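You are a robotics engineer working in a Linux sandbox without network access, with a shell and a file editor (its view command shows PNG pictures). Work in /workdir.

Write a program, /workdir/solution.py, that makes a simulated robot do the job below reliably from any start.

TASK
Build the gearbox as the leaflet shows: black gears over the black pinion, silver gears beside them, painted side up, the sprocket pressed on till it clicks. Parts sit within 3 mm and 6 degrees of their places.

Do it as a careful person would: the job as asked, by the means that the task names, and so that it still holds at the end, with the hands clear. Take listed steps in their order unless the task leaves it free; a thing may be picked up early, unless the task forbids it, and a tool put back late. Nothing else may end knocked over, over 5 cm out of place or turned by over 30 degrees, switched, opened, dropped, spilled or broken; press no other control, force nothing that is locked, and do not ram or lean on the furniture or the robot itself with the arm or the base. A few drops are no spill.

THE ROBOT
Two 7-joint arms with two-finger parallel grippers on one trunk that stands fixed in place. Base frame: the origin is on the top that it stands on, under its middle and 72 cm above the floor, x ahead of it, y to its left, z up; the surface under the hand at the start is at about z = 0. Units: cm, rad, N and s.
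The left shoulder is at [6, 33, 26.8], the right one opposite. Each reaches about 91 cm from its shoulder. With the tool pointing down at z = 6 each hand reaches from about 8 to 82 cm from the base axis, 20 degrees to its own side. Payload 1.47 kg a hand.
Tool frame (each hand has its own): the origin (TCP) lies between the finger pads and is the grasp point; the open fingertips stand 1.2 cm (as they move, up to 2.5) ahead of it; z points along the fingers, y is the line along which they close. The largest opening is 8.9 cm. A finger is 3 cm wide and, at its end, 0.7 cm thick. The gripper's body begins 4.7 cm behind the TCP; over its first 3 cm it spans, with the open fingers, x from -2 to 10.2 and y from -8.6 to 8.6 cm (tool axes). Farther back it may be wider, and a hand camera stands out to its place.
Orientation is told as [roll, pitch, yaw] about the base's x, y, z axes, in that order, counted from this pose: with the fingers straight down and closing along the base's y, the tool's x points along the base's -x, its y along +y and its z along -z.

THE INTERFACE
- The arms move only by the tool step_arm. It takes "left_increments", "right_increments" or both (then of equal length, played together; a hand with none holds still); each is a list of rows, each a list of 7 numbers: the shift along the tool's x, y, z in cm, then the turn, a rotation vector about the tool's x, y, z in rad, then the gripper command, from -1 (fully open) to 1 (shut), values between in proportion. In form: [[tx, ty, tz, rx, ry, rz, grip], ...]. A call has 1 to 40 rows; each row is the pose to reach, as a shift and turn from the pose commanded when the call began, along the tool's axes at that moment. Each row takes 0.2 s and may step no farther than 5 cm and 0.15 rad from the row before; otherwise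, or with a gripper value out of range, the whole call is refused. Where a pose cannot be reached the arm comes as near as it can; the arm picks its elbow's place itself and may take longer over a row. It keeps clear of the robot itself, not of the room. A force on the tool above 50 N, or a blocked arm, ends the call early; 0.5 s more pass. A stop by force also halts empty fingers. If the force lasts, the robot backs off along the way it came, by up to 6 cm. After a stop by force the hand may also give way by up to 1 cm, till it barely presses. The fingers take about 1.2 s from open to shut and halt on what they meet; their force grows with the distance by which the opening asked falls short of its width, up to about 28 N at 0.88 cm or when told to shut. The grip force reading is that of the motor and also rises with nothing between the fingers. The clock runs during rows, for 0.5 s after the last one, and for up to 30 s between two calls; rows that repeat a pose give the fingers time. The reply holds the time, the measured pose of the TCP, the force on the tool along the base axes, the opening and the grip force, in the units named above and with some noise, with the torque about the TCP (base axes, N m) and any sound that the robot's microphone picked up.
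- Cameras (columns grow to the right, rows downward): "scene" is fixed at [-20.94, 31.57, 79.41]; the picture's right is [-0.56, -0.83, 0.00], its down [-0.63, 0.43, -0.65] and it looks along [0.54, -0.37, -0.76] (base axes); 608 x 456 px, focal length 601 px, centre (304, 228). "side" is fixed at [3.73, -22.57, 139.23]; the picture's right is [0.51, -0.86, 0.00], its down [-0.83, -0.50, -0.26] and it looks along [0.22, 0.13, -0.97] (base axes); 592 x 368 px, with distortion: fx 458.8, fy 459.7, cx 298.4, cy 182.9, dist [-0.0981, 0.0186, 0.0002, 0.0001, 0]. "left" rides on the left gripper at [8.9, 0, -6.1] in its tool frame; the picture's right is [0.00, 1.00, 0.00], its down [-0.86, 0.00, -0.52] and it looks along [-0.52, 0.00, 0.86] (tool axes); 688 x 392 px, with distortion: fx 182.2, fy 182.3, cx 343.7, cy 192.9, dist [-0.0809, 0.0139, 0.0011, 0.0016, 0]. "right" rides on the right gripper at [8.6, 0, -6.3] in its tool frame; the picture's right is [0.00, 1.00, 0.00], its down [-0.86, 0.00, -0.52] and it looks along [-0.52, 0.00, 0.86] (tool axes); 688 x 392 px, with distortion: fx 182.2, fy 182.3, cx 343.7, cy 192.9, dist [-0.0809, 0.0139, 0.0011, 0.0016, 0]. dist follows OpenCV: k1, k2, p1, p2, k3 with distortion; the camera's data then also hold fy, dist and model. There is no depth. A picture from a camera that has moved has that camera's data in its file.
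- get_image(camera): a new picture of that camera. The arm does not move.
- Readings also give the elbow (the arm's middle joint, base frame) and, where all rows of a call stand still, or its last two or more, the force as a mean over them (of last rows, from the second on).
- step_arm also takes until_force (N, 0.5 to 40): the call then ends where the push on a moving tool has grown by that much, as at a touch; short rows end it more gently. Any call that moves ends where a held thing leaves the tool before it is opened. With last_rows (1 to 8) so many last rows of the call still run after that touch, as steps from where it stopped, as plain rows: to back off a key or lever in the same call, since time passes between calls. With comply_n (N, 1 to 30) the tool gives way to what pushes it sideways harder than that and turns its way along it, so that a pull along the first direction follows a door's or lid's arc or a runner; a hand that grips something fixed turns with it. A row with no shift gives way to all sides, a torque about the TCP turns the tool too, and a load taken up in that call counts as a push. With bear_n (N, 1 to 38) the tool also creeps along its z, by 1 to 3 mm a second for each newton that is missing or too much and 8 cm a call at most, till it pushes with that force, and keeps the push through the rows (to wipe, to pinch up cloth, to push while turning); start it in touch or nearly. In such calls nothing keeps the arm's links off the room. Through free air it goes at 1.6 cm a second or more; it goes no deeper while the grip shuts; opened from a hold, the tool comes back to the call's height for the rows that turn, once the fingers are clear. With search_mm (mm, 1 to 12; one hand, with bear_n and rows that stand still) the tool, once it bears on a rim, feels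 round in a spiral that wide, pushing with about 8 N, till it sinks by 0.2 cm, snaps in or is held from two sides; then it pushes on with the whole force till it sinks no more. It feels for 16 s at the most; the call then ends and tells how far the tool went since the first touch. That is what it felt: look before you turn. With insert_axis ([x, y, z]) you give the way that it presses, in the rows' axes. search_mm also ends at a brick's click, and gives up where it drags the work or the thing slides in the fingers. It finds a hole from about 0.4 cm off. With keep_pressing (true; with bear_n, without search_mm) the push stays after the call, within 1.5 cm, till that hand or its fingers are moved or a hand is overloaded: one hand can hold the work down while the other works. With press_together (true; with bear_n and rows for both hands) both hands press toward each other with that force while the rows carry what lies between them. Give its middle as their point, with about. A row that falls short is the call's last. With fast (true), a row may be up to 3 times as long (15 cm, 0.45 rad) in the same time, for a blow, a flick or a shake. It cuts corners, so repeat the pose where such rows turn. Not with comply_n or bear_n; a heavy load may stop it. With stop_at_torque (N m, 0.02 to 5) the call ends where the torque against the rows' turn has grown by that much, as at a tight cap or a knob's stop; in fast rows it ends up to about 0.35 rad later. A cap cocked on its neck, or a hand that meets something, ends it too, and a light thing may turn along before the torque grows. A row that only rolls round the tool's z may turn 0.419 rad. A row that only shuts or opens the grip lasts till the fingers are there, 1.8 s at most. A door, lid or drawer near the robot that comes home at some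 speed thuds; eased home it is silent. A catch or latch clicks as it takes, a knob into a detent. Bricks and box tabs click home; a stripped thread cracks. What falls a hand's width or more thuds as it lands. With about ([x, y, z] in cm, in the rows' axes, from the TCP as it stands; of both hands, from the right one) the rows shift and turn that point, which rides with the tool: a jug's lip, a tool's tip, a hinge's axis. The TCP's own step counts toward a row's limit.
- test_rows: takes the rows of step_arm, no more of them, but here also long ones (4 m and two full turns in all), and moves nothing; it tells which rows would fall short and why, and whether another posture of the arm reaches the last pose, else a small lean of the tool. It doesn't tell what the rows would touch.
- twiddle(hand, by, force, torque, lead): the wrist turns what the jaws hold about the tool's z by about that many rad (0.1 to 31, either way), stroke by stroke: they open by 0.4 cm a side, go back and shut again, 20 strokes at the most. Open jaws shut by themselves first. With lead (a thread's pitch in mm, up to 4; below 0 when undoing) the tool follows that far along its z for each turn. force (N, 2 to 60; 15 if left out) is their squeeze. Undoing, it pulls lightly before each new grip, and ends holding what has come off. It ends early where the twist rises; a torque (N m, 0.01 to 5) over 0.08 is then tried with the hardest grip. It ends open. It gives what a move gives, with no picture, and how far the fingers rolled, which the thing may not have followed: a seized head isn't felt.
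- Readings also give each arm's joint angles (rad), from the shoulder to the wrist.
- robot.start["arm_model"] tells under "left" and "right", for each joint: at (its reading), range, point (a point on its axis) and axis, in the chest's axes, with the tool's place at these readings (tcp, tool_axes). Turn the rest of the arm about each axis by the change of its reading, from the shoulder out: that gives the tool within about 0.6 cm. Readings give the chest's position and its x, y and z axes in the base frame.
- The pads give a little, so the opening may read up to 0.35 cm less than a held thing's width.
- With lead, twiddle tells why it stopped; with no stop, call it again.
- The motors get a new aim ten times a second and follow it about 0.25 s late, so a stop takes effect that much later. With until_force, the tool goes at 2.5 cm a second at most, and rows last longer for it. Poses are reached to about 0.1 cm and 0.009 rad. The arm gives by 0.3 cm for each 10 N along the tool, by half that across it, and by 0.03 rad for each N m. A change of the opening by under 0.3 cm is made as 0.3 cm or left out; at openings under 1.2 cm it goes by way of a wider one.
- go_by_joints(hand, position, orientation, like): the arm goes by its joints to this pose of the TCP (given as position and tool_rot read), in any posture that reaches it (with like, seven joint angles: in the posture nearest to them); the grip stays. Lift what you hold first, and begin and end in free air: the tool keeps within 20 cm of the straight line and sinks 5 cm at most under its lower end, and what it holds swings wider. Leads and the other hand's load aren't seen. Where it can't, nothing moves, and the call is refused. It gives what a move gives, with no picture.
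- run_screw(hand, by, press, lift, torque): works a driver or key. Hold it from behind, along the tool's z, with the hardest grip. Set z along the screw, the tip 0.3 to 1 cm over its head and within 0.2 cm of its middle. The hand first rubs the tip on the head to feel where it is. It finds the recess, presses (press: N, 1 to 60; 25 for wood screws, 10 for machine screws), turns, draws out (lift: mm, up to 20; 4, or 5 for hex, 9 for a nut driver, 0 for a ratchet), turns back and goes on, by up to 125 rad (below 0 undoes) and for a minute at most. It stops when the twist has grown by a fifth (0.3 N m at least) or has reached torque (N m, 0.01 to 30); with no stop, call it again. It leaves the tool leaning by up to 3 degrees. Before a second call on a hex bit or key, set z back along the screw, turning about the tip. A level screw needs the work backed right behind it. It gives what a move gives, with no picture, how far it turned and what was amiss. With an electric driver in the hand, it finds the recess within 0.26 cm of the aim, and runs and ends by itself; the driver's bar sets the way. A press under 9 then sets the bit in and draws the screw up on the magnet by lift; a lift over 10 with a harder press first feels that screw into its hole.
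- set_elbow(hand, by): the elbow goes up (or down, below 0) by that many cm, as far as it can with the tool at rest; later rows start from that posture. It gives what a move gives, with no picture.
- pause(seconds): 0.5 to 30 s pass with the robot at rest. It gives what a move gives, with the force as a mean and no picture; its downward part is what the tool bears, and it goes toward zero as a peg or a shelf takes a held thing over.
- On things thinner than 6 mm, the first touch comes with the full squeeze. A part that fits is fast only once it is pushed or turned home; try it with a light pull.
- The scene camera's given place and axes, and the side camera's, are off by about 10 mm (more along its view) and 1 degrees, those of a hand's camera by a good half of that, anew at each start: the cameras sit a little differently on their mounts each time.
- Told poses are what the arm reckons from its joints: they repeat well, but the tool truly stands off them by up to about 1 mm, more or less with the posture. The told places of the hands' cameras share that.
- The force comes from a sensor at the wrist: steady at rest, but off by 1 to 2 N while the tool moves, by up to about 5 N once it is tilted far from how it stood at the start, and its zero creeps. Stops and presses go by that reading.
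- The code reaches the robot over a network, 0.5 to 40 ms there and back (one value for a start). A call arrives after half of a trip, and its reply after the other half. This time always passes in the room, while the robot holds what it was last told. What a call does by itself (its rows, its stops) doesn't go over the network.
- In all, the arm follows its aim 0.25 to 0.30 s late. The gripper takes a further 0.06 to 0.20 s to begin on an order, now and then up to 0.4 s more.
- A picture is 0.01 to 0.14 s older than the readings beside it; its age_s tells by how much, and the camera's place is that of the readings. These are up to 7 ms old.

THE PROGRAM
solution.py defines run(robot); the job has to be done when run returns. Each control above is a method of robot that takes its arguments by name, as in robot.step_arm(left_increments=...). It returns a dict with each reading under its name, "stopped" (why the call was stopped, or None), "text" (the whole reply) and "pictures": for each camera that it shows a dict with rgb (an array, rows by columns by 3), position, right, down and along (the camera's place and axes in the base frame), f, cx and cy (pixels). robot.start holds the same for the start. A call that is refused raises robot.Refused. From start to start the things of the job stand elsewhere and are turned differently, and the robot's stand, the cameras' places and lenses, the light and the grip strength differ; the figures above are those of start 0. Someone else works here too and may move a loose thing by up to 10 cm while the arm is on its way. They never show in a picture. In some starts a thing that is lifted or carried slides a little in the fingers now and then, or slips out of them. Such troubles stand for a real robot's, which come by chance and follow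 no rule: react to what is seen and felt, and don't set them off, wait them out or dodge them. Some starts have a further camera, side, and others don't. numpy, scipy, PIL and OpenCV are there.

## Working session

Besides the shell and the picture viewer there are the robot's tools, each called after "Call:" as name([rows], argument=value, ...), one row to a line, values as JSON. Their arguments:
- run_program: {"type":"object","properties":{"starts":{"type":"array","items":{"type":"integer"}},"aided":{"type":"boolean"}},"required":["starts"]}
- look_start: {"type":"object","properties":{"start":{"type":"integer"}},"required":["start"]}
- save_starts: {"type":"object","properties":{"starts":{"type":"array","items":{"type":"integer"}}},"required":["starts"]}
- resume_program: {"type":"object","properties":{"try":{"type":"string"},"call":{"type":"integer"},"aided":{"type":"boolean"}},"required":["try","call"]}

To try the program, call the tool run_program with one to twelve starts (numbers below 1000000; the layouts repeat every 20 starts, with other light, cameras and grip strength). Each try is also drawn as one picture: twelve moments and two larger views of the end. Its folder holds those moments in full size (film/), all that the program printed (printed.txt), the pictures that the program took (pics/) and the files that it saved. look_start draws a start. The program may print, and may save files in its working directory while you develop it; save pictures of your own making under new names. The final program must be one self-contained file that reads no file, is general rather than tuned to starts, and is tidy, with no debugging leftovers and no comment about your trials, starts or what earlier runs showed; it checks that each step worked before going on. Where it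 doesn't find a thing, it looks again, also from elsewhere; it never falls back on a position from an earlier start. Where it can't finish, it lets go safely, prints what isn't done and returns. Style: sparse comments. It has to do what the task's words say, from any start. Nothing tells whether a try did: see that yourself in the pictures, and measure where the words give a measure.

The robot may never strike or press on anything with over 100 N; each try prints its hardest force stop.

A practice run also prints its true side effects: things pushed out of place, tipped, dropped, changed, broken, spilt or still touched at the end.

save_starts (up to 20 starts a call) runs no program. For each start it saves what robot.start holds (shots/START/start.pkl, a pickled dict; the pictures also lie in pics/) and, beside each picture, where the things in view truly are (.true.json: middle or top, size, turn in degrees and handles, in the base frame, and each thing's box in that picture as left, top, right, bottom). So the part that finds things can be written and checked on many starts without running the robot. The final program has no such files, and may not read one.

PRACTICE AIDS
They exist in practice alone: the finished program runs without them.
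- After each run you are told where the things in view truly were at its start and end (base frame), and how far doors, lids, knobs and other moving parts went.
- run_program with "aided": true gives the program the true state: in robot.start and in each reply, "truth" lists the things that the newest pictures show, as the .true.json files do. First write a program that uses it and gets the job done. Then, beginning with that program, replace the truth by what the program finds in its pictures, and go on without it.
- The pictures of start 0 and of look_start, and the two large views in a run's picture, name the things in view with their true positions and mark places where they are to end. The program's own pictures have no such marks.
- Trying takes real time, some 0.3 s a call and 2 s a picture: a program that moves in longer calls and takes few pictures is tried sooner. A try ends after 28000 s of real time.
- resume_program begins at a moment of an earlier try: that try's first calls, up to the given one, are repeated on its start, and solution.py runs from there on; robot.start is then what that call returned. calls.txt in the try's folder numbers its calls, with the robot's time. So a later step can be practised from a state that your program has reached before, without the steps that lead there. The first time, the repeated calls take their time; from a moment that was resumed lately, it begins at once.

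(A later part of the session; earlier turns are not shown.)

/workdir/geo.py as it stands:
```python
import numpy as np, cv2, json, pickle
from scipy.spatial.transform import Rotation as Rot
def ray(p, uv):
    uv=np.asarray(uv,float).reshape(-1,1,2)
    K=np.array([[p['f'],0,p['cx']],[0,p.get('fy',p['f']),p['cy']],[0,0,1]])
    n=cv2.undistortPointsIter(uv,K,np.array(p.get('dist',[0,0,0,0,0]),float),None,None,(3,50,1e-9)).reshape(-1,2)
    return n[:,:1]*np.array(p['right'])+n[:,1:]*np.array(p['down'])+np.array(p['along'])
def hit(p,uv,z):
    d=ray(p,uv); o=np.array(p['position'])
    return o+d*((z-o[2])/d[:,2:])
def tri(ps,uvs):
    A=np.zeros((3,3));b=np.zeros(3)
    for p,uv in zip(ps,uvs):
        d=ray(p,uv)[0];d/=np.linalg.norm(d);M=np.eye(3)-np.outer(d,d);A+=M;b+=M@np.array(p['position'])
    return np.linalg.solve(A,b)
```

```bash
cd /workdir; ls -R runs/002_start0 | head -80; head -c 5000 runs/002_start0/printed.txt; cat runs/002_start0/calls.txt | head
```

```text
runs/002_start0:
calls.txt
film
film.png
log.pkl
pics
printed.txt
solution.py

runs/002_start0/film:
00_0s.png
01_2s.png
02_8s.png
03_14s.png
04_19s.png
05_26s.png
06_26s.png
07_32s.png
08_38s.png
09_44s.png
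10_50s.png
11_55s.png

runs/002_start0/pics:
000_left.json
000_left.png
000_right.json
000_right.png
000_scene.json
000_scene.png
000_side.json
000_side.png
002_scene.json
002_scene.png
004_right.json
004_right.png
006_right.json
006_right.png
009_right.json
009_right.png
011_right.json
011_right.png
013_right.json
013_right.png
015_right.json
015_right.png
018_right.json
018_right.png
020_right.json
020_right.png
022_right.json
022_right.png
027_right.json
027_right.png
030_right.json
030_right.png
034_right.json
034_right.png
037_right.json
037_right.png
041_right.json
041_right.png
045_right.json
045_right.png
048_right.json
048_right.png
053_left.json
053_left.png
056_left.json
056_left.png
060_left.json
060_left.png
063_left.json
063_left.png
['Refused', 'start']
left -> [30 30 35] err [-0.03  0.04 -0.02] [0. 0. 0.] None 1.8 []
time_s: 1.8
left_position: [29.97, 30.04, 34.98]
left_tool_rot: [0.0, 0.0, 0.0]
left_contact_force: [0.1, -0.4, -0.1]
left_wrist_torque: [0.05, 0.02, 0.0]
left_opening: 8.88
left_finger_force: 0.0
left_joint angles: [0.906, -0.935, -0.426, 2.325, -0.342, 1.7, -2.546]
left_elbow: [-5.09, 50.68, 47.99]
right_position: [37.14, -12.38, 32.75]
right_tool_rot: [0.0, 0.004, -0.007]
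right_contact_force: [0.0, 0.1, -0.1]
right_wrist_torque: [-0.01, 0.0, 0.0]
right_opening: 8.88
right_finger_force: 0.0
right_joint angles: [1.089, -0.394, -0.41, 2.108, -0.155, 1.403, -2.402]
right_elbow: [4.7, -40.0, 55.69]
left joints allow a turn about the tool's z of: [1.92, -6.283]
chest position: [0.01, 0.01, 26.79]
chest axes: [[1.0, 0.0, 0.0], [0.0, 1.0, 0.0], [0.0, 0.0, 1.0]]
taken
dict_keys(['stopped', 'text', 'taken', 'truth', 'pictures'])
[-0.83362165 -0.16023385  0.52858307]
clear 3.3690434164755865
right -> [65.11  6.03 23.02] err [0.02 0.02 0.06] [ 0.002  0.002 -0.001] None 4.5 []
clear 3.3690434164755865
right -> [67.71 -7.53 23.02] err [-0.03 -0.01  0.01] [-0.002 -0.005 -0.002] None 6.3 []
clear 3.3690434164755865
right -> [ 70.32 -21.09  23.02] err [ 0.07 -0.03 -0.03] [-0.002  0.002  0.002] None 8.0 []
clear 3.369043416475586
right -> [ 66.4  -21.87  17.  ] err [-0.04  0.04  0.04] [ 0.003 -0.001  0.   ] None 9.3 []
clear 3.369043416475593
right -> [63.79 -8.3  17.  ] err [-0.01  0.   -0.02] [ 0.003 -0.001  0.   ] None 11.0 []
clear 3.3690434164755976
right -> [61.18  5.26 17.  ] err [ 0.01  0.02 -0.04] [-0.003  0.006  0.002] None 12.7 []
clear 3.3690434164755927
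right -> [57.26  4.48 17.  ] err [-0.01 -0.02 -0.02] [-0.003 -0.007 -0.001] None 13.9 []
clear 3.3690434164755927
right -> [59.86 -9.08 17.  ] err [ 0.03 -0.02 -0.01] [0.002 0.    0.002] None 15.5 []
clear 3.369043416475599
right -> [ 62.47 -22.64  17.  ] err [-0.04 -0.03 -0.01] [0.004 0.001 0.003] None 17.3 []
right -> [ 40 -10  25] err [ 0.06  0.17 -0.08] [-0.005  0.004 -0.005] None 19.5 []
right -> [44.   -6.   24.92] err [0.03 0.05 0.09] [ 0.002 -0.002  0.005] None 20.7 []
right -> [44 -6 17] err [-0.04 -0.03 -0.05] [-0.    -0.002 -0.007] None 22.1 []
right -> [50 -6 17] err [ 0.06 -0.02  0.  ] [-0.     0.002  0.002] None 23.3 []
right -> [50 -6 17] err [-0.01  0.01 -0.03] [-0.     0.002  0.002] None 24.3 []
right -> [33.   -5.   16.97] err [-0.1   0.02  0.  ] [ 0.002 -0.002  0.   ] None 26.1 []
right -> [33 -5 13] err [0.12 0.   0.  ] [ 0.    -0.002  0.   ] None 27.1 []
right -> [ 33. -22.  13.] err [-0.09 -0.01  0.01] [-0.002  0.002  0.002] None 28.9 []
right -> [ 33 -22   8] err [-0.01 -0.01  0.  ] [-0.003  0.002  0.   ] None 30.1 []
right -> [ 46 -30   8] err [ 0.02 -0.1   0.04] [ 0.005 -0.    -0.007] None 31.9 []
right -> [ 46 -30   8] err [0.   0.1  0.01] [-0.002  0.003  0.002] None 32.9 []
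right -> [ 33.   -40.     8.01] err [-0.1   0.01 -0.08] [ 0.002 -0.005  0.004] None 36.6 []
right -> [ 33 -40   8] err [ 0.05 -0.04  0.03] [-0.007  0.001 -0.005] None 37.6 []
right -> [ 28.   -25.     8.03] err [-0.04  0.    0.03] [-0.002  0.     0.   ] None 39.6 []
right -> [ 28 -25   8] err [-0.02 -0.03  0.06] [0. 0. 0.] None 40.6 []
right -> [ 35 -30  25] err [ 0.03 -0.12 -0.08] [ 0.007 -0.004  0.002] None 42.5 []
left -> [38. 14. 35.] err [0.01 0.01 0.01] [ 0.002 -0.    -0.002] None 44.2 []
left -> [38 14  7] err [0.02 0.01 0.02] [ 0.001 -0.002  0.007] None 46.6 []
left -> [31.   13.    7.02] err [ 0.01 -0.01  0.02] [-0.002 -0.004 -0.   ] None 47.9 []
left -> [31 13  7] err [-0.01 -0.02  0.02] [0.003 0.005 0.002] None 48.9 []
left -> [21.   17.    7.02] err [-0.01  0.08 -0.06] [-0.004 -0.002 -0.007] None 50.3 []
left -> [21 17  6] err [0.   0.06 0.  ] [-0.     0.006  0.002] None 51.3 []
left -> [50 20  7] err [ 0.   -0.06  0.1 ] [ 0.002 -0.002  0.002] None 53.7 []
left -> [50 20  7] err [-0.05  0.    0.01] [ 0.002 -0.002  0.002] None 54.7 []
1 1.8 s step_arm
2 1.8 s get_image
3 4.5 s step_arm
4 4.5 s get_image
5 6.3 s step_arm
6 6.3 s get_image
7 8.0 s step_arm
8 8.1 s get_image
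9 9.3 s step_arm
10 9.3 s get_image
```

```bash
cd /workdir; cat > tmp/leaf.py <<'EOF'
import sys; sys.path.insert(0,'/workdir')
from geo import *
L=pickle.load(open('runs/002_start0/log.pkl','rb'))
def proj(p,P):
    Rm=np.array([p['right'],p['down'],p['along']]); q=(P-p['position'])@Rm.T
    x=q[...,0]/q[...,2];y=q[...,1]/q[...,2];k=p['dist'];r2=x*x+y*y;s=1+k[0]*r2+k[1]*r2*r2
    xd=x*s+2*k[2]*x*y+k[3]*(r2+2*x*x);yd=y*s+k[2]*(r2+2*y*y)+2*k[3]*x*y
    return np.stack([p['f']*xd+p['cx'],p['fy']*yd+p['cy']],-1)
A=np.array([53.6,11.0,0]);B=np.array([61.5,-30.1,0]);up=np.array([15.7,3.1,25.7])
ps=[r['pictures']['right'] for t,c,r in L if t=='leaf']
def crop(i,u0,u1,v0,v1,s=45):
    u,v=np.meshgrid(np.linspace(u0,u1,int((u1-u0)*42*s)),np.linspace(v1,v0,int((v1-v0)*30*s)))
    P=A+u[...,None]*(B-A)+v[...,None]*up
    m=proj(ps[i],P).astype(np.float32)
    return cv2.remap(ps[i]['rgb'],m[...,0],m[...,1],cv2.INTER_CUBIC)[:,:,::-1]
top=np.hstack([crop(0,-0.02,0.34,0.58,0.92),crop(1,0.32,0.68,0.58,0.92),crop(2,0.66,1.02,0.58,0.92)])
mid=np.hstack([crop(5,-0.02,0.34,0.3,0.64),crop(4,0.32,0.68,0.3,0.64),crop(3,0.66,1.02,0.3,0.64)])
bot=np.hstack([crop(6,-0.02,0.34,0.0,0.34),crop(7,0.32,0.68,0.0,0.34),crop(8,0.66,1.02,0.0,0.34)])
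h=min(x.shape[1] for x in (top,mid,bot))
cv2.imwrite('tmp/leaf.png',np.vstack([top[:,:h],mid[:,:h],bot[:,:h]]))
EOF
python3 tmp/leaf.py
```

```text
(no output)
```

View /workdir/tmp/leaf.png

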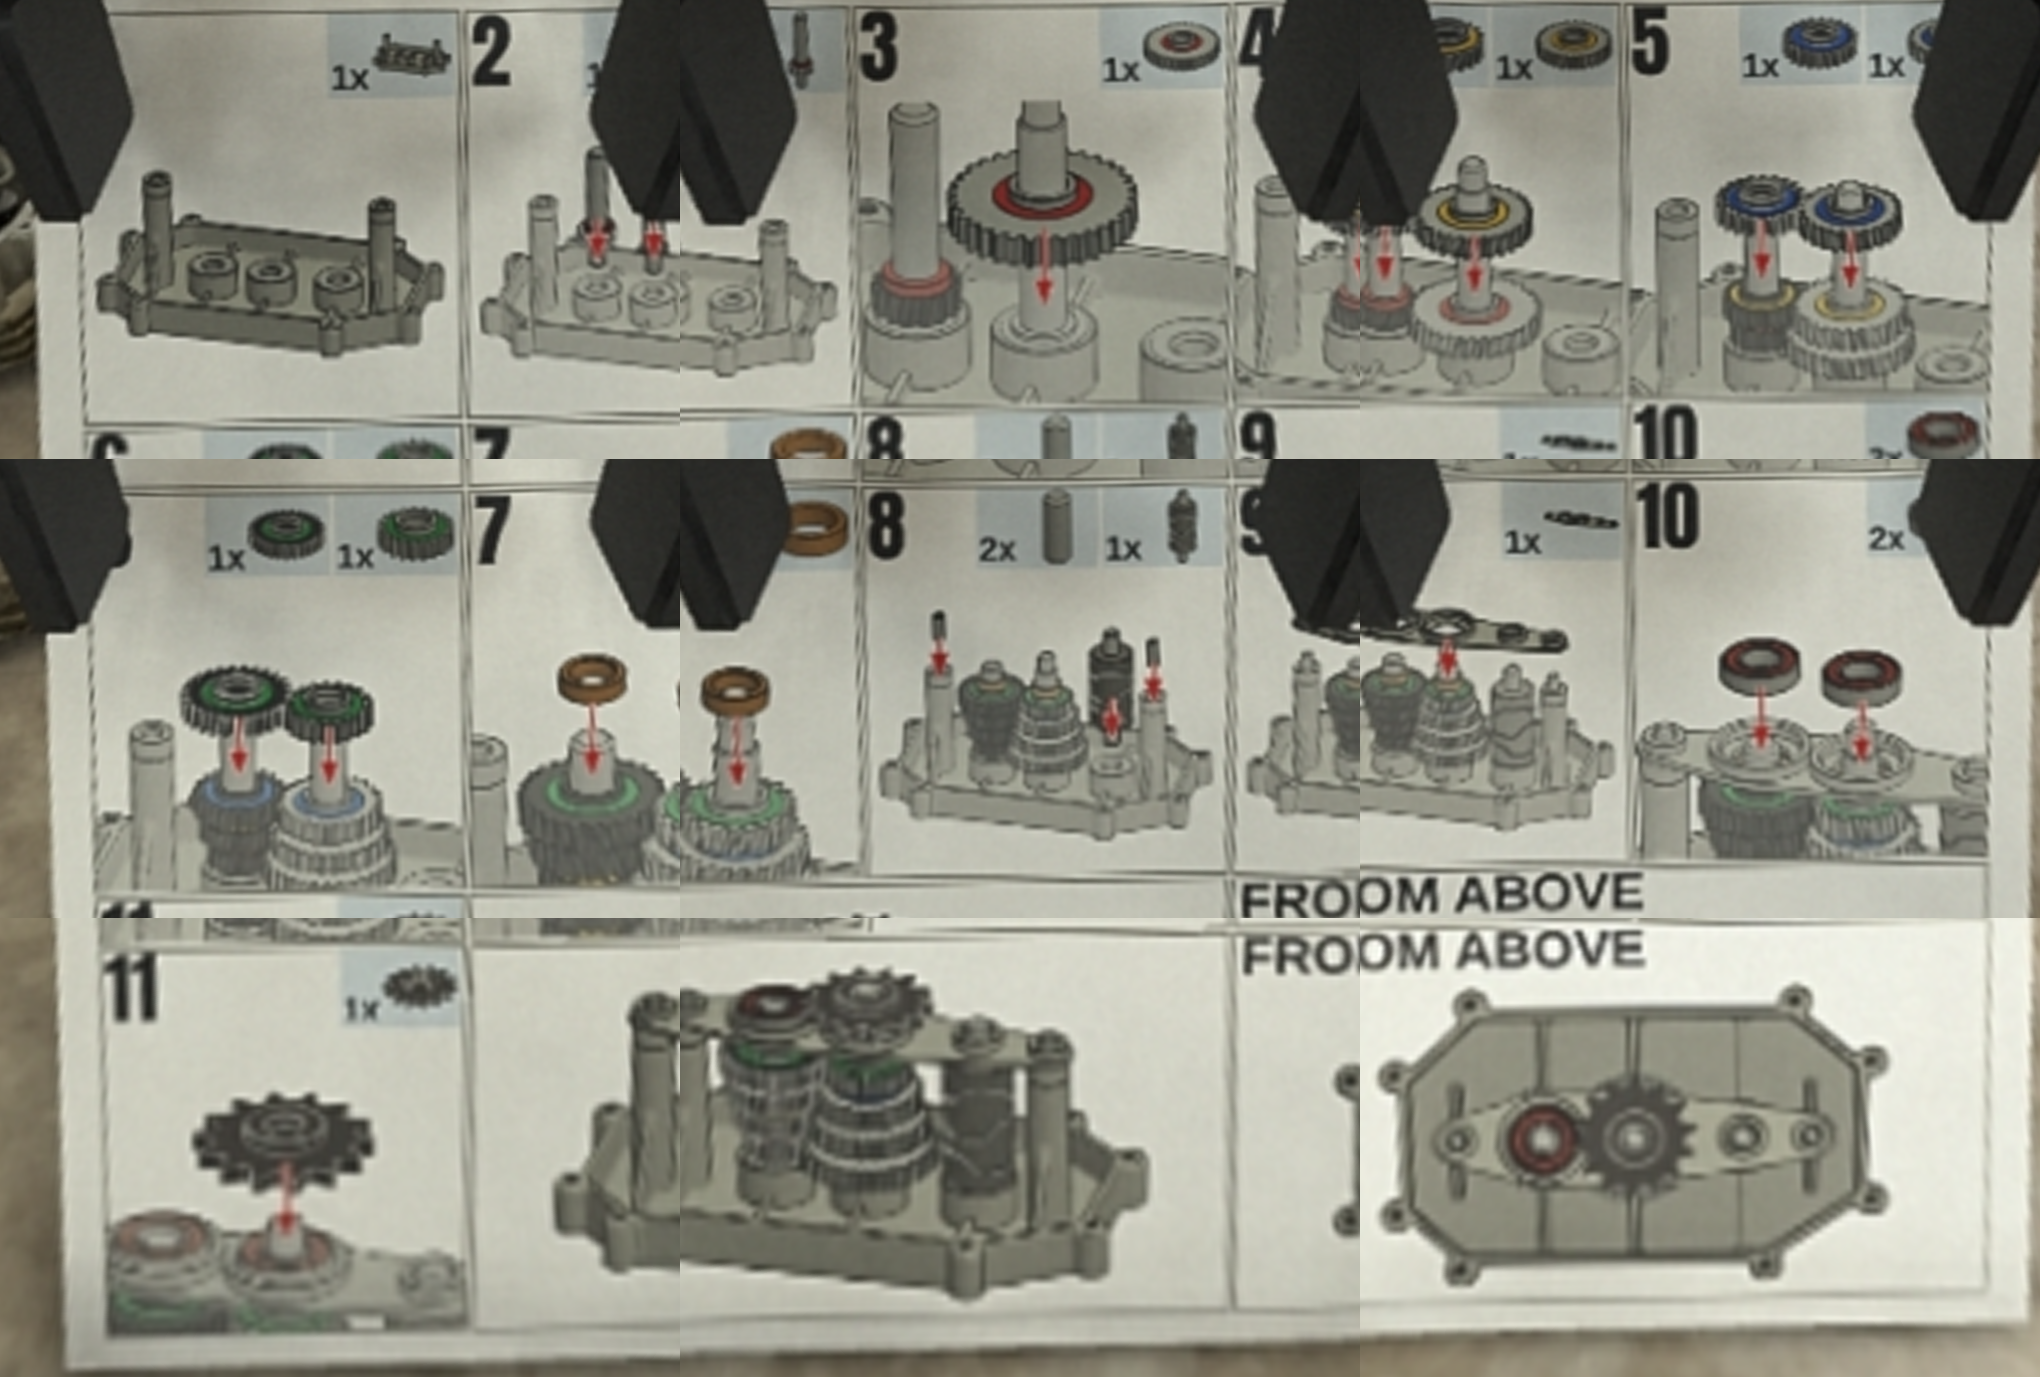

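```bash
cd /workdir; cat >> geo.py <<'EOF'
def proj(p,P):
    Rm=np.array([p['right'],p['down'],p['along']]); q=(np.asarray(P,float)-p['position'])@Rm.T
    x=q[...,0]/q[...,2];y=q[...,1]/q[...,2];k=p.get('dist',[0]*5);r2=x*x+y*y;s=1+k[0]*r2+k[1]*r2*r2
    xd=x*s+2*k[2]*x*y+k[3]*(r2+2*x*x);yd=y*s+k[2]*(r2+2*y*y)+2*k[3]*x*y
    return np.stack([p['f']*xd+p['cx'],p.get('fy',p['f'])*yd+p['cy']],-1)
def ortho(p,c,hx,hy,s):
    y,x=np.meshgrid(c[1]+hy-np.arange(int(2*hy*s))/s,c[0]+hx-np.arange(int(2*hx*s))/s)
    m=proj(p,np.stack([x,y,np.full_like(x,c[2])],-1)).astype(np.float32)
    return cv2.remap(p['rgb'],m[...,0],m[...,1],cv2.INTER_CUBIC)[:,:,::-1]
def grid(ims,n):
    h=max(i.shape[0] for i in ims);w=max(i.shape[1] for i in ims)
    ims=[cv2.copyMakeBorder(np.ascontiguousarray(i),0,h-i.shape[0],0,w-i.shape[1],cv2.BORDER_CONSTANT) for i in ims]
    while len(ims)%n: ims.append(np.zeros_like(ims[0]))
    return np.vstack([np.hstack(ims[i:i+n]) for i in range(0,len(ims),n)])
EOF
python3 -c "
from geo import *
L=pickle.load(open('runs/002_start0/log.pkl','rb'))
ps=[r['pictures'][c] for t,c,r in L if t=='part']
f=lambda p: cv2.resize(p['rgb'][:300,144:544,::-1],None,fx=2.3,fy=2.3,interpolation=cv2.INTER_CUBIC)[::-1,::-1]
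cv2.imwrite('tmp/a.png',grid([f(ps[i]) for i in (0,2,4,5)],2))
cv2.imwrite('tmp/b.png',grid([f(ps[i]) for i in (6,7,9,10)],2))
print([t['name'] for t in L[-1][2]['truth']]) 
print(L[-6][2]['truth'])
"
```

```text
['pinion shaft', 'plain shaft', 'red ringed silver gear', 'yellow ringed silver gear', 'yellow ringed black gear', 'blue ringed silver gear', 'blue ringed black gear', 'green ringed silver gear', 'green ringed black gear', 'bronze spacer', 'dowel pin', 'ball bearing', 'bronze spacer', 'dowel pin', 'ball bearing', 'shift drum']
[{'name': 'pinion shaft', 'centre': [44.0, 0.0, 6.6], 'size': [2.4, 2.4, 9.4], 'yaw': -90.0, 'tilt': 0, 'foot_top_z': [1.9, 11.3]}, {'name': 'plain shaft', 'centre': [44.0, -6.0, 7.3], 'size': [2.1, 2.1, 10.8], 'yaw': -90.0, 'tilt': 0, 'foot_top_z': [1.9, 12.7]}, {'name': 'red ringed silver gear', 'centre': [16.5, 20.1, 0.7], 'size': [5.6, 5.6, 1.4], 'yaw': -167.0, 'tilt': 0, 'foot_top_z': [0.0, 1.4]}, {'name': 'yellow ringed silver gear', 'centre': [33.5, 10.5, 2.2], 'size': [4.9, 4.9, 1.4], 'yaw': -90.0, 'tilt': 0, 'foot_top_z': [1.5, 2.9]}, {'name': 'yellow ringed black gear', 'centre': [27.6, 13.0, 2.2], 'size': [3.1, 3.1, 1.4], 'yaw': 110.0, 'tilt': 0, 'foot_top_z': [1.5, 2.9]}, {'name': 'blue ringed silver gear', 'centre': [36.4, 18.4, 2.2], 'size': [4.3, 4.3, 1.4], 'yaw': 47.0, 'tilt': 0, 'foot_top_z': [1.5, 2.9]}, {'name': 'blue ringed black gear', 'centre': [33.6, -34.7, 2.2], 'size': [3.7, 3.7, 1.4], 'yaw': -85.0, 'tilt': 0, 'foot_top_z': [1.5, 2.9]}, {'name': 'green ringed silver gear', 'centre': [36.5, -24.2, 2.2], 'size': [3.5, 3.5, 1.4], 'yaw': 25.0, 'tilt': 0, 'foot_top_z': [1.5, 2.9]}, {'name': 'green ringed black gear', 'centre': [45.4, 16.5, 2.2], 'size': [4.5, 4.5, 1.4], 'yaw': -76.0, 'tilt': 0, 'foot_top_z': [1.5, 2.9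]}, {'name': 'bronze spacer', 'centre': [50.2, 23.3, 1.9], 'size': [2.2, 2.2, 0.7], 'yaw': -117.0, 'tilt': 0, 'foot_top_z': [1.5, 2.2]}, {'name': 'dowel pin', 'centre': [24.0, -22.8, 3.0], 'size': [0.8, 0.8, 2.2], 'yaw': -90.0, 'tilt': 0, 'foot_top_z': [1.9, 4.1]}, {'name': 'ball bearing', 'centre': [49.1, -28.0, 2.0], 'size': [3.2, 3.2, 0.9], 'yaw': 12.0, 'tilt': 0, 'foot_top_z': [1.5, 2.4]}, {'name': 'bronze spacer', 'centre': [18.6, 11.6, 0.4], 'size': [2.2, 2.2, 0.7], 'yaw': 45.0, 'tilt': 0, 'foot_top_z': [0.0, 0.7]}, {'name': 'dowel pin', 'centre': [24.0, -27.0, 3.0], 'size': [0.8, 0.8, 2.2], 'yaw': -90.0, 'tilt': 0, 'foot_top_z': [1.9, 4.1]}, {'name': 'ball bearing', 'centre': [20.3, -25.6, 1.4], 'size': [3.2, 3.2, 0.9], 'yaw': 82.0, 'tilt': 48, 'foot_top_z': [-0.3, 3.1]}, {'name': 'shift drum', 'centre': [44.0, -12.5, 6.8], 'size': [3.2, 3.2, 9.8], 'yaw': -90.0, 'tilt': 0, 'foot_top_z': [1.9, 11.7]}]
```

View /workdir/tmp/a.png

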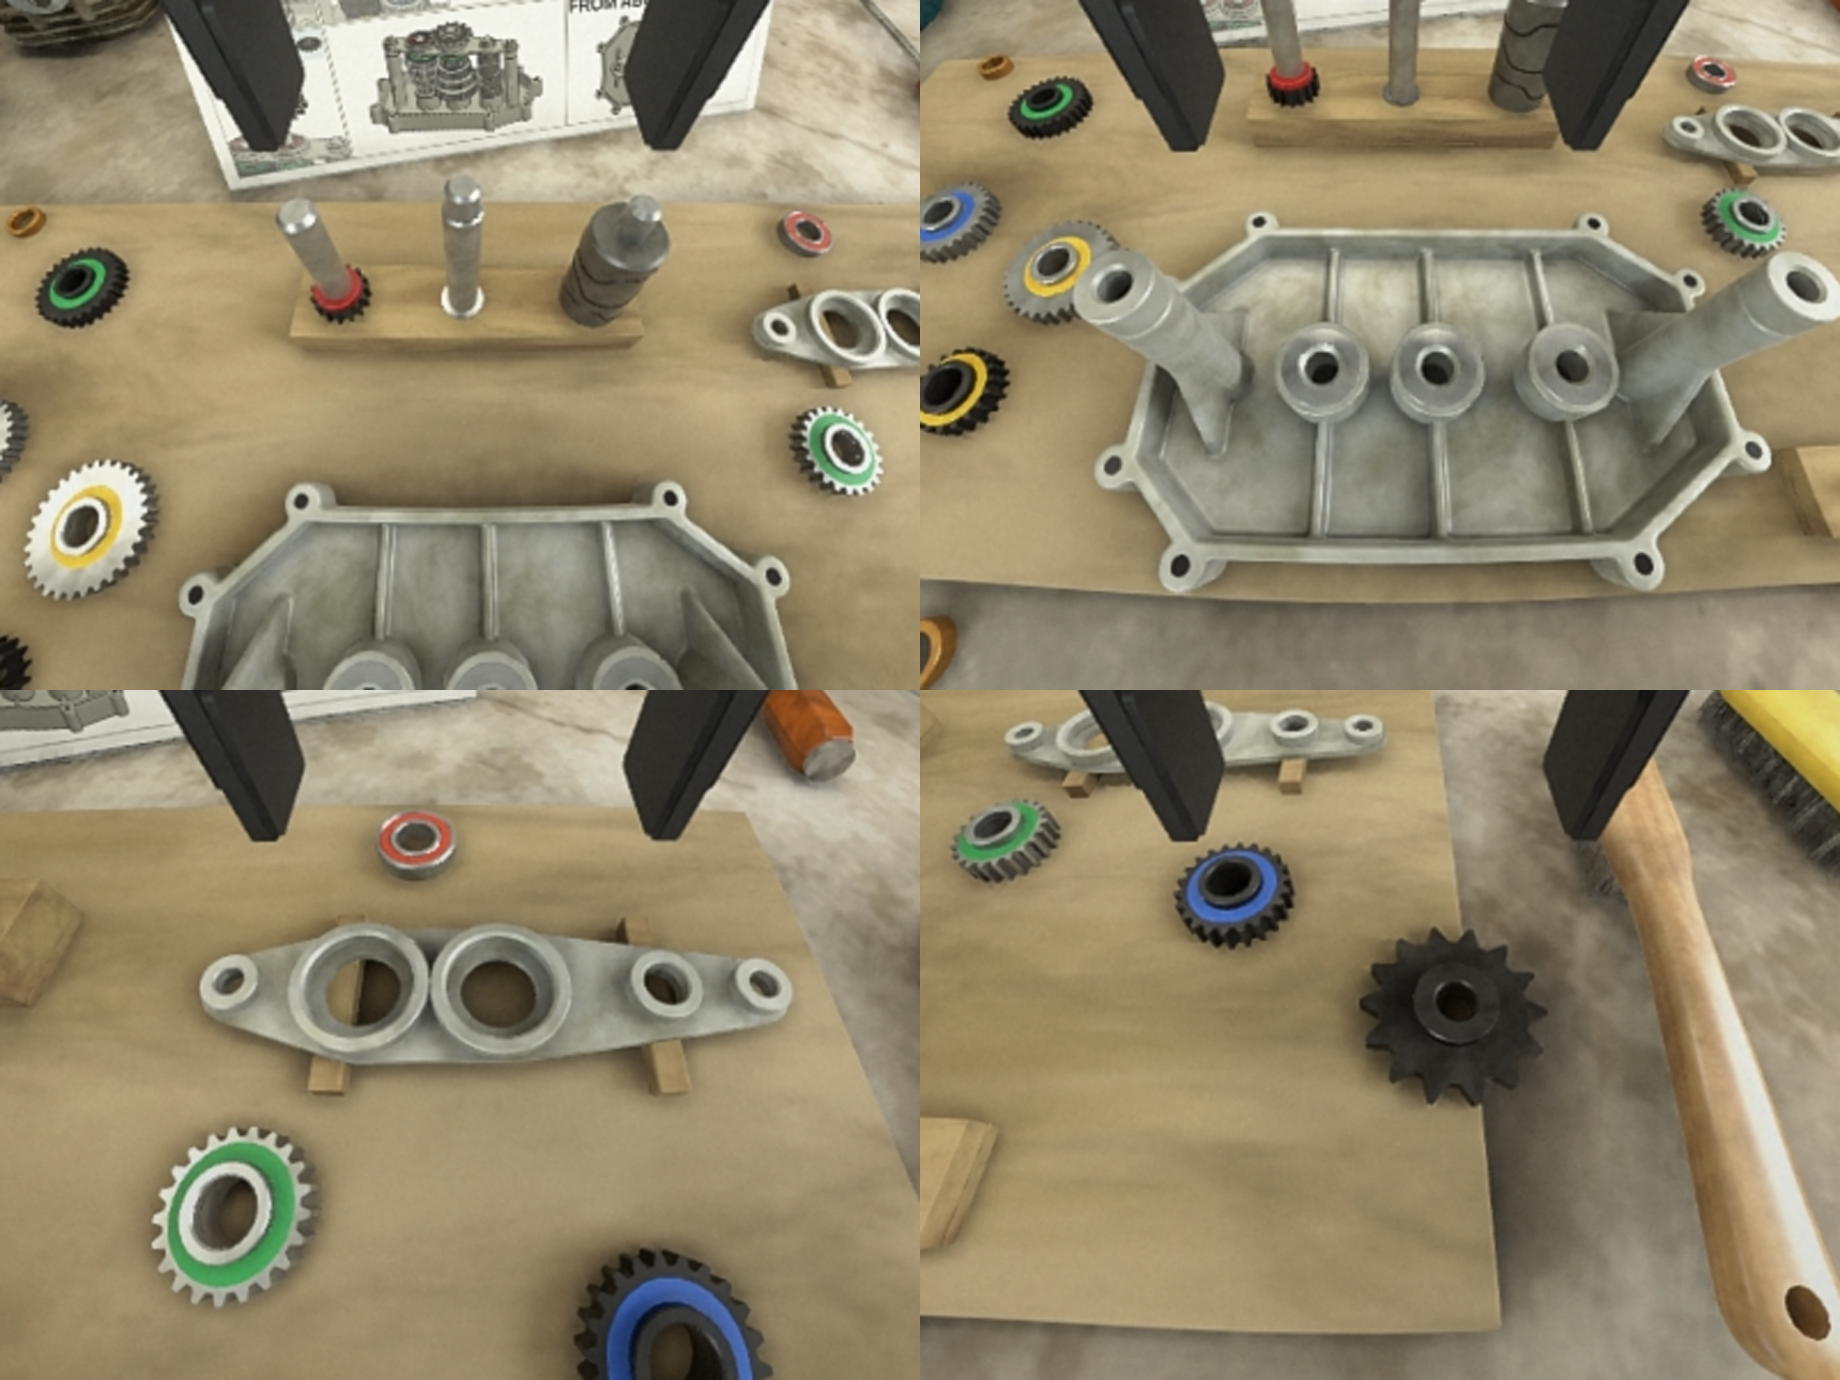

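View /workdir/tmp/b.png

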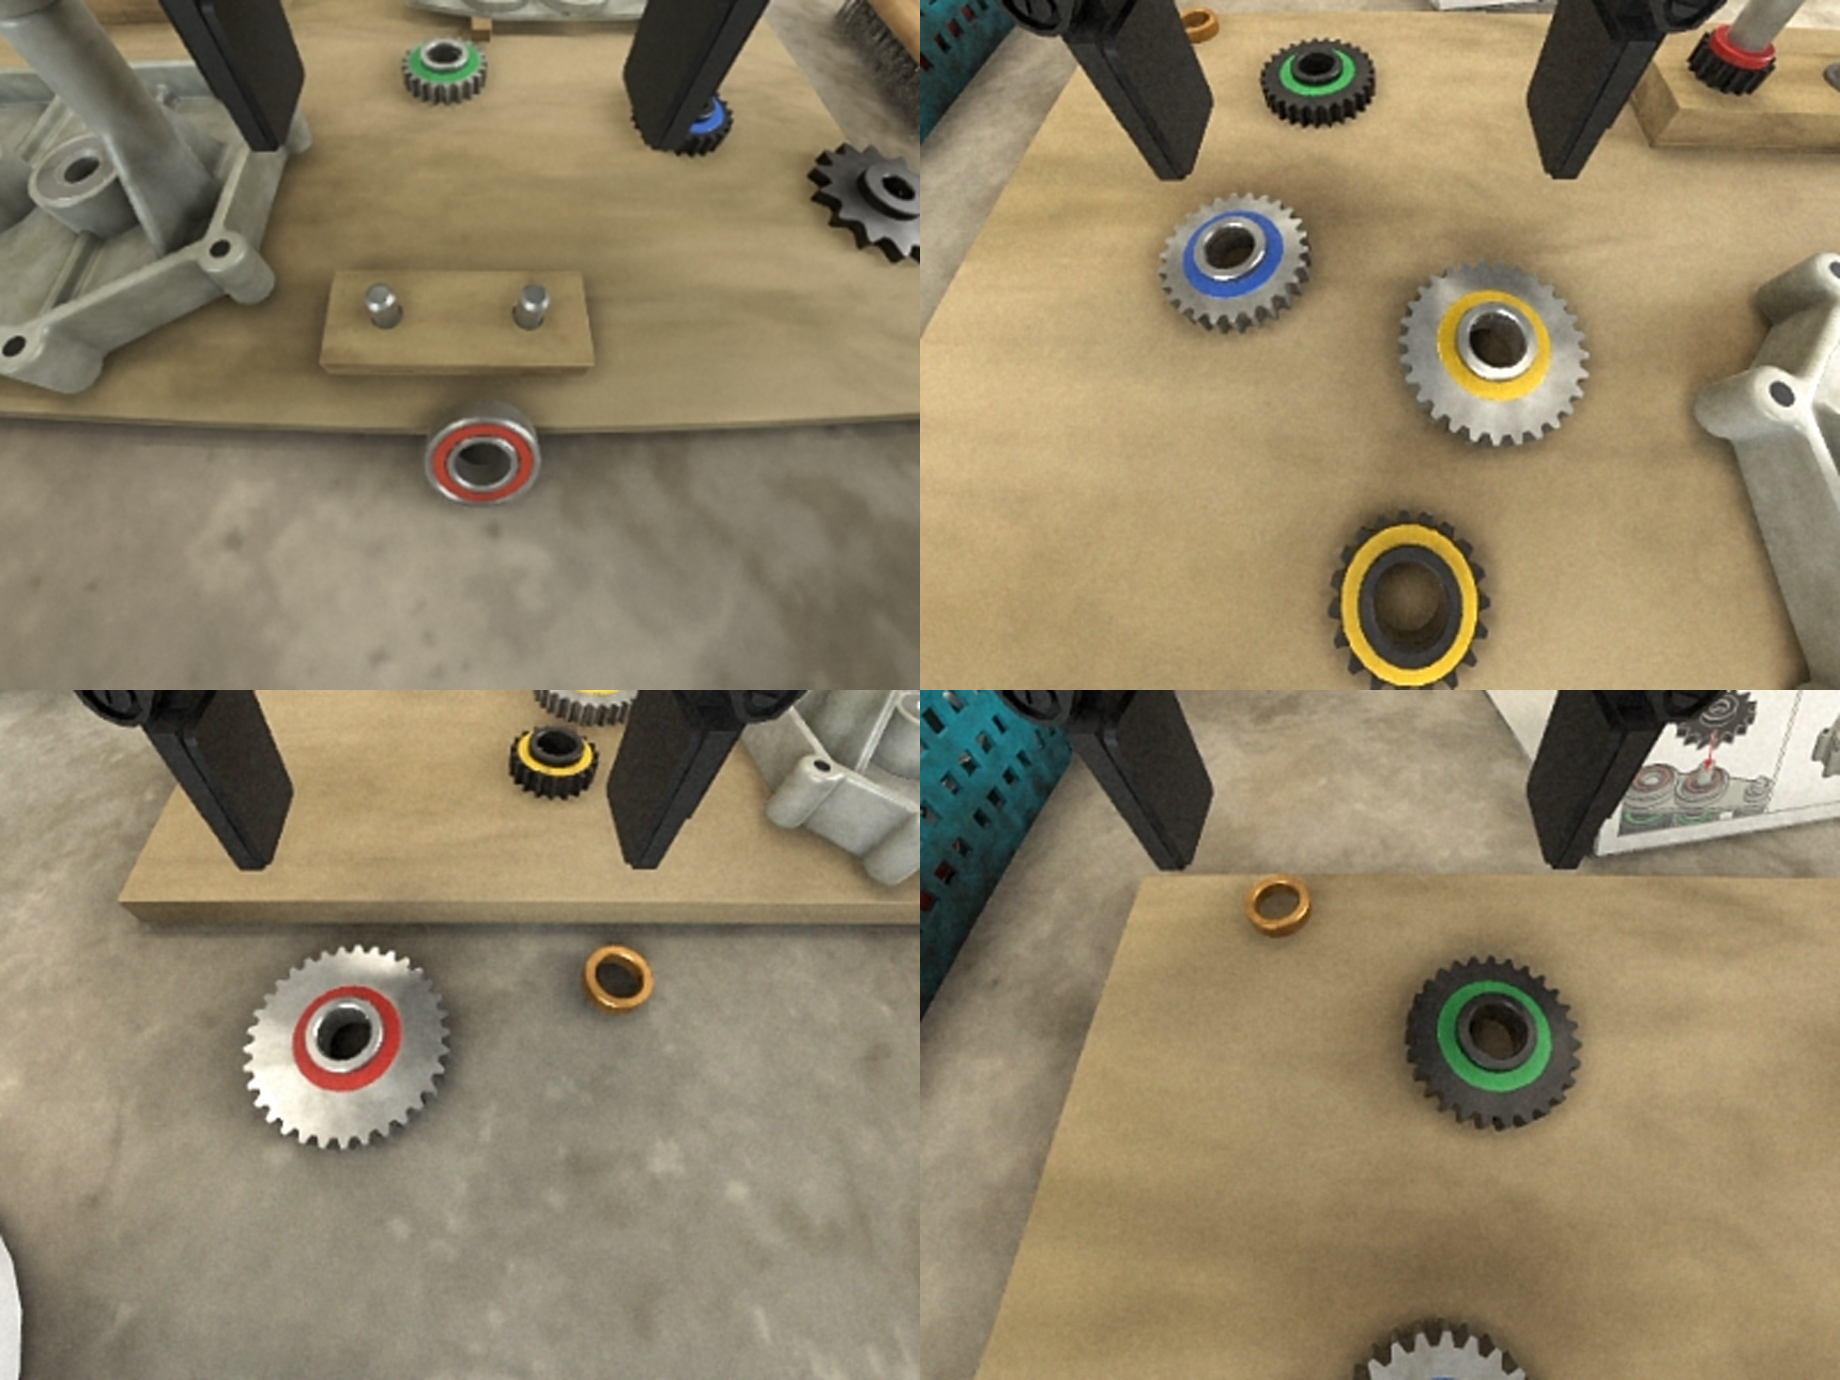

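```bash
cd /workdir; cat > explore_lib.py <<'EOF'
import numpy as np, cv2, pickle
from scipy.spatial.transform import Rotation as Rot
R0=np.diag([-1.,1,-1])
def rpy(r,p,y): return Rot.from_euler('xyz',[r,p,y]).as_matrix()@R0
class Bot:
    def __init__(s,robot):
        s.r=robot; s.last=robot.start; s.n=0; s.log=[]
        s.cmd={h:s.pose(h) for h in ('left','right')}; s.g={'left':-1,'right':-1}
    def pose(s,h):
        return np.array(s.last[h+'_position'],float), rpy(*s.last[h+'_tool_rot'])
    def go(s,h,p,R=None,g=None,step=4.0,hold=1,quiet=False,**kw):
        p0,Rc=s.cmd[h]; p=np.array(p,float)
        if R is None: R=Rc
        if g is None: g=s.g[h]
        s.g[h]=g
        d=Rc.T@(p-p0); w=Rot.from_matrix(Rc.T@R).as_rotvec()
        n=int(max(1,np.ceil(np.linalg.norm(d)/step),np.ceil(np.linalg.norm(w)/0.14)))
        rows=[list(d*i/n)+list(w*i/n)+[g] for i in range(1,n+1)]
        rows+= [rows[-1]]*hold
        s.last=s.r.step_arm(**{h+'_increments':rows},**kw)
        p1,R1=s.pose(h)
        s.cmd[h]=(p,R) if not s.last['stopped'] else (p1,R1)
        if not quiet: print(h,'->',np.round(p,2),'err',np.round(p1-p,2),np.round(Rot.from_matrix(R1@R.T).as_rotvec(),3),s.last['stopped'],s.last['time_s'],s.last[h+'_contact_force'],s.last[h+'_opening'],s.last[h+'_joint angles'])
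        return s.last
    def snap(s,cam,tag=''):
        r=s.r.get_image(camera=cam)
        s.log.append((tag,cam,r['pictures'][cam],{k:v for k,v in s.last.items() if k not in('pictures','text')}))
        return r
    def save(s): pickle.dump(s.log,open('log.pkl','wb'))
EOF
cat explore_lib.py > solution.py; cat >> solution.py <<'EOF'
def run(robot):
    b=Bot(robot)
    b.go('left',[30,35,30],rpy(0,0,0))
    h='right'
    b.go(h,[30,-6,20],rpy(0,0,0))
    for i in range(1,8): b.go(h,[30+0.02*i,-6,20])
    for i in range(3): b.go(h,[30.14,-6,20],hold=3)
    for i in range(1,6): b.go(h,[30.14,-6,20],rpy(0,0,0.002*i))
    for h,o,s in (('right','left',-1),('left','right',1)):
        b.go(o,[30,-35*s,30],rpy(0,0,0))
        c=np.array([27.3,-6,0])
        for yaw,pit,rol,back,z in ((0,0,0,-4,16),(0,0.35,0,-4,16),(0.8,0,0,-4,16),(1.57,0,0,-4,16),(1.57,0,0,2,16),(1.57,0.35,0,-4,15),(2.3,0,0,-4,16),(1,0.2,0.3,-4,18),(0,0.2,-0.3,-4,18),(-0.8,0,0,-4,16),(-1.57,0,0,-4,16),(-1.57,0.35,0,-4,15),(0,0,0,0,25)):
            R=Rot.from_euler('z',yaw).as_matrix()@rpy(rol,pit,0)
            p=c-back*np.array([np.cos(yaw),np.sin(yaw),0])+[0,0,z]
            r=b.go(h,p,R); b.snap(h,'cal')
            print([l for l in r['text'].split('\n') if 'allow' in l or 'short' in l])
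    b.save()
EOF
```

```text
(no output)
```

Call:
run_program(starts=[0])

```text
start 0: the program ran to its end; ended at 76 s after 71 calls; force stops 0; side effects: none; picture: runs/003_start0/film.png
truly, at the start (base frame, cm): pinion shaft middle [44.0, 0.0, 6.6], turned -90.0 degrees; plain shaft middle [44.0, -6.0, 7.3], turned -90.0 degrees; red ringed silver gear middle [16.5, 20.1, 0.7], turned -167.0 degrees; yellow ringed silver gear middle [33.5, 10.5, 2.2], turned -90.0 degrees; yellow ringed black gear middle [27.6, 13.0, 2.2], turned 110.0 degrees; blue ringed silver gear middle [36.4, 18.4, 2.2], turned 47.0 degrees; blue ringed black gear middle [33.6, -34.7, 2.2], turned -85.0 degrees; green ringed silver gear middle [36.5, -24.2, 2.2], turned 25.0 degrees; green ringed black gear middle [45.4, 16.5, 2.2], turned -76.0 degrees; bronze spacer middle [50.2, 23.3, 1.9], turned -117.0 degrees; dowel pin middle [24.0, -22.8, 3.0], turned -90.0 degrees; ball bearing middle [49.1, -28.0, 2.0], turned 12.0 degrees; bronze spacer middle [18.6, 11.6, 0.4], turned 45.0 degrees; dowel pin middle [24.0, -27.0, 3.0], turned -90.0 degrees; ball bearing middle [20.3, -25.6, 1.4], turned 82.0 degrees; shift drum middle [44.0, -12.5, 6.8], turned -90.0 degrees
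truly, at the end (base frame, cm): pinion shaft middle [44.0, 0.0, 6.6], turned -90.0 degrees; plain shaft middle [44.0, -6.0, 7.3], turned -90.0 degrees; red ringed silver gear middle [16.5, 20.1, 0.7], turned -167.0 degrees; yellow ringed silver gear middle [33.5, 10.5, 2.2], turned -90.0 degrees; yellow ringed black gear middle [27.6, 13.0, 2.2], turned 110.0 degrees; blue ringed silver gear middle [36.4, 18.4, 2.2], turned 47.0 degrees; blue ringed black gear middle [33.6, -34.7, 2.2], turned -85.0 degrees; green ringed silver gear middle [36.5, -24.2, 2.2], turned 25.0 degrees; green ringed black gear middle [45.4, 16.5, 2.2], turned -76.0 degrees; bronze spacer middle [50.2, 23.3, 1.9], turned -117.0 degrees; dowel pin middle [24.0, -22.8, 3.0], turned -90.0 degrees; ball bearing middle [49.1, -28.0, 2.0], turned 12.0 degrees; bronze spacer middle [18.6, 11.6, 0.4], turned 45.0 degrees; dowel pin middle [24.0, -27.0, 3.0], turned -90.0 degrees; ball bearing middle [20.3, -25.6, 1.4], turned 82.0 degrees; shift drum middle [44.0, -12.5, 6.8], turned -90.0 degrees
: [0.524, -5.934]"]
left -> [30.09 -3.13 16.  ] err [-0.01 -0.03  0.04] [ 0.001 -0.004 -0.001] None 55.0 [0.4, -0.1, 0.0] 8.88 [1.201, -0.031, -0.216, 2.283, -0.014, 0.89, -1.349]
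["left joints allow a turn about the tool's z of: [1.571, -4.363]"]
left -> [27.3 -2.  16. ] err [-0.03 -0.02  0.02] [ 0.004 -0.004  0.001] None 57.0 [0.3, -0.2, -0.2] 8.88 [1.171, -0.11, -0.141, 2.37, -0.026, 0.881, -0.524]
["left joints allow a turn about the tool's z of: [2.618, -3.491]"]
left -> [27.3 -8.  16. ] err [ 0.01 -0.03  0.  ] [ 0.004 -0.004 -0.001] None 58.3 [0.2, 0.4, 0.0] 8.88 [1.192, 0.058, -0.098, 2.178, 0.002, 0.906, -0.48]
["left joints allow a turn about the tool's z of: [2.443, -3.491]"]
left -> [27.3 -2.  15. ] err [-0.    0.01  0.04] [ 0.001 -0.    -0.003] None 59.7 [0.7, 0.6, -0.1] 8.88 [1.173, -0.251, -0.206, 2.642, 0.323, 0.476, -0.876]
["left joints allow a turn about the tool's z of: [3.142, -4.189]"]
left -> [24.63 -3.02 16.  ] err [ 0.01 -0.    0.02] [ 0.003 -0.    -0.   ] None 61.7 [0.4, 0.1, -0.3] 8.88 [1.007, -0.122, 0.086, 2.382, 0.012, 0.883, 0.243]
["left joints allow a turn about the tool's z of: [3.316, -2.793]"]
left -> [29.46 -2.63 18.  ] err [ 0.02  0.01 -0.03] [-0.001  0.001 -0.   ] None 64.5 [-0.6, 0.7, 0.0] 8.88 [0.923, 0.089, -0.075, 2.066, 0.29, 1.243, -1.452]
["left joints allow a turn about the tool's z of: [1.571, -4.538]"]
left -> [31.3 -6.  18. ] err [ 0.07  0.02 -0.01] [ 0.     0.001 -0.002] None 66.9 [0.3, 1.1, -0.2] 8.88 [0.904, -0.019, -0.042, 2.257, 0.463, 0.853, -2.548]
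["left joints allow a turn about the tool's z of: [0.524, -5.585]"]
left -> [30.09 -8.87 16.  ] err [ 0.04 -0.03  0.  ] [ 0.003  0.003 -0.001] None 69.2 [0.1, 0.3, -0.1] 8.88 [0.986, 0.124, 0.065, 2.094, -0.009, 0.925, -2.889]
["left joints allow a turn about the tool's z of: [0.175, -5.934]"]
left -> [ 27.3 -10.   16. ] err [ 0.07 -0.   -0.02] [0.    0.    0.003] None 71.4 [0.2, 0.0, -0.1] 8.88 [-0.195, 0.677, 1.501, 2.061, -0.754, 1.152, -3.06]
["left joints allow a turn about the tool's z of: [0.175, -6.283]"]
left -> [ 27.3 -10.   15. ] err [-0.05  0.06 -0.02] [-0.005 -0.004  0.003] None 72.9 [-0.7, -0.5, 0.0] 8.88 [0.239, 0.738, 1.216, 1.726, -0.712, 1.562, -3.061]
["left joints allow a turn about the tool's z of: [0.175, -6.283]"]
left -> [27.3 -6.  25. ] err [ 0.02 -0.04  0.06] [-0.003  0.    -0.004] None 76.1 [0.0, 0.1, -0.3] 8.88 [-0.775, 0.298, 1.955, 2.077, -0.295, 1.19, -1.838]
["left joints allow a turn about the tool's z of: [1.745, -5.061]"]
```

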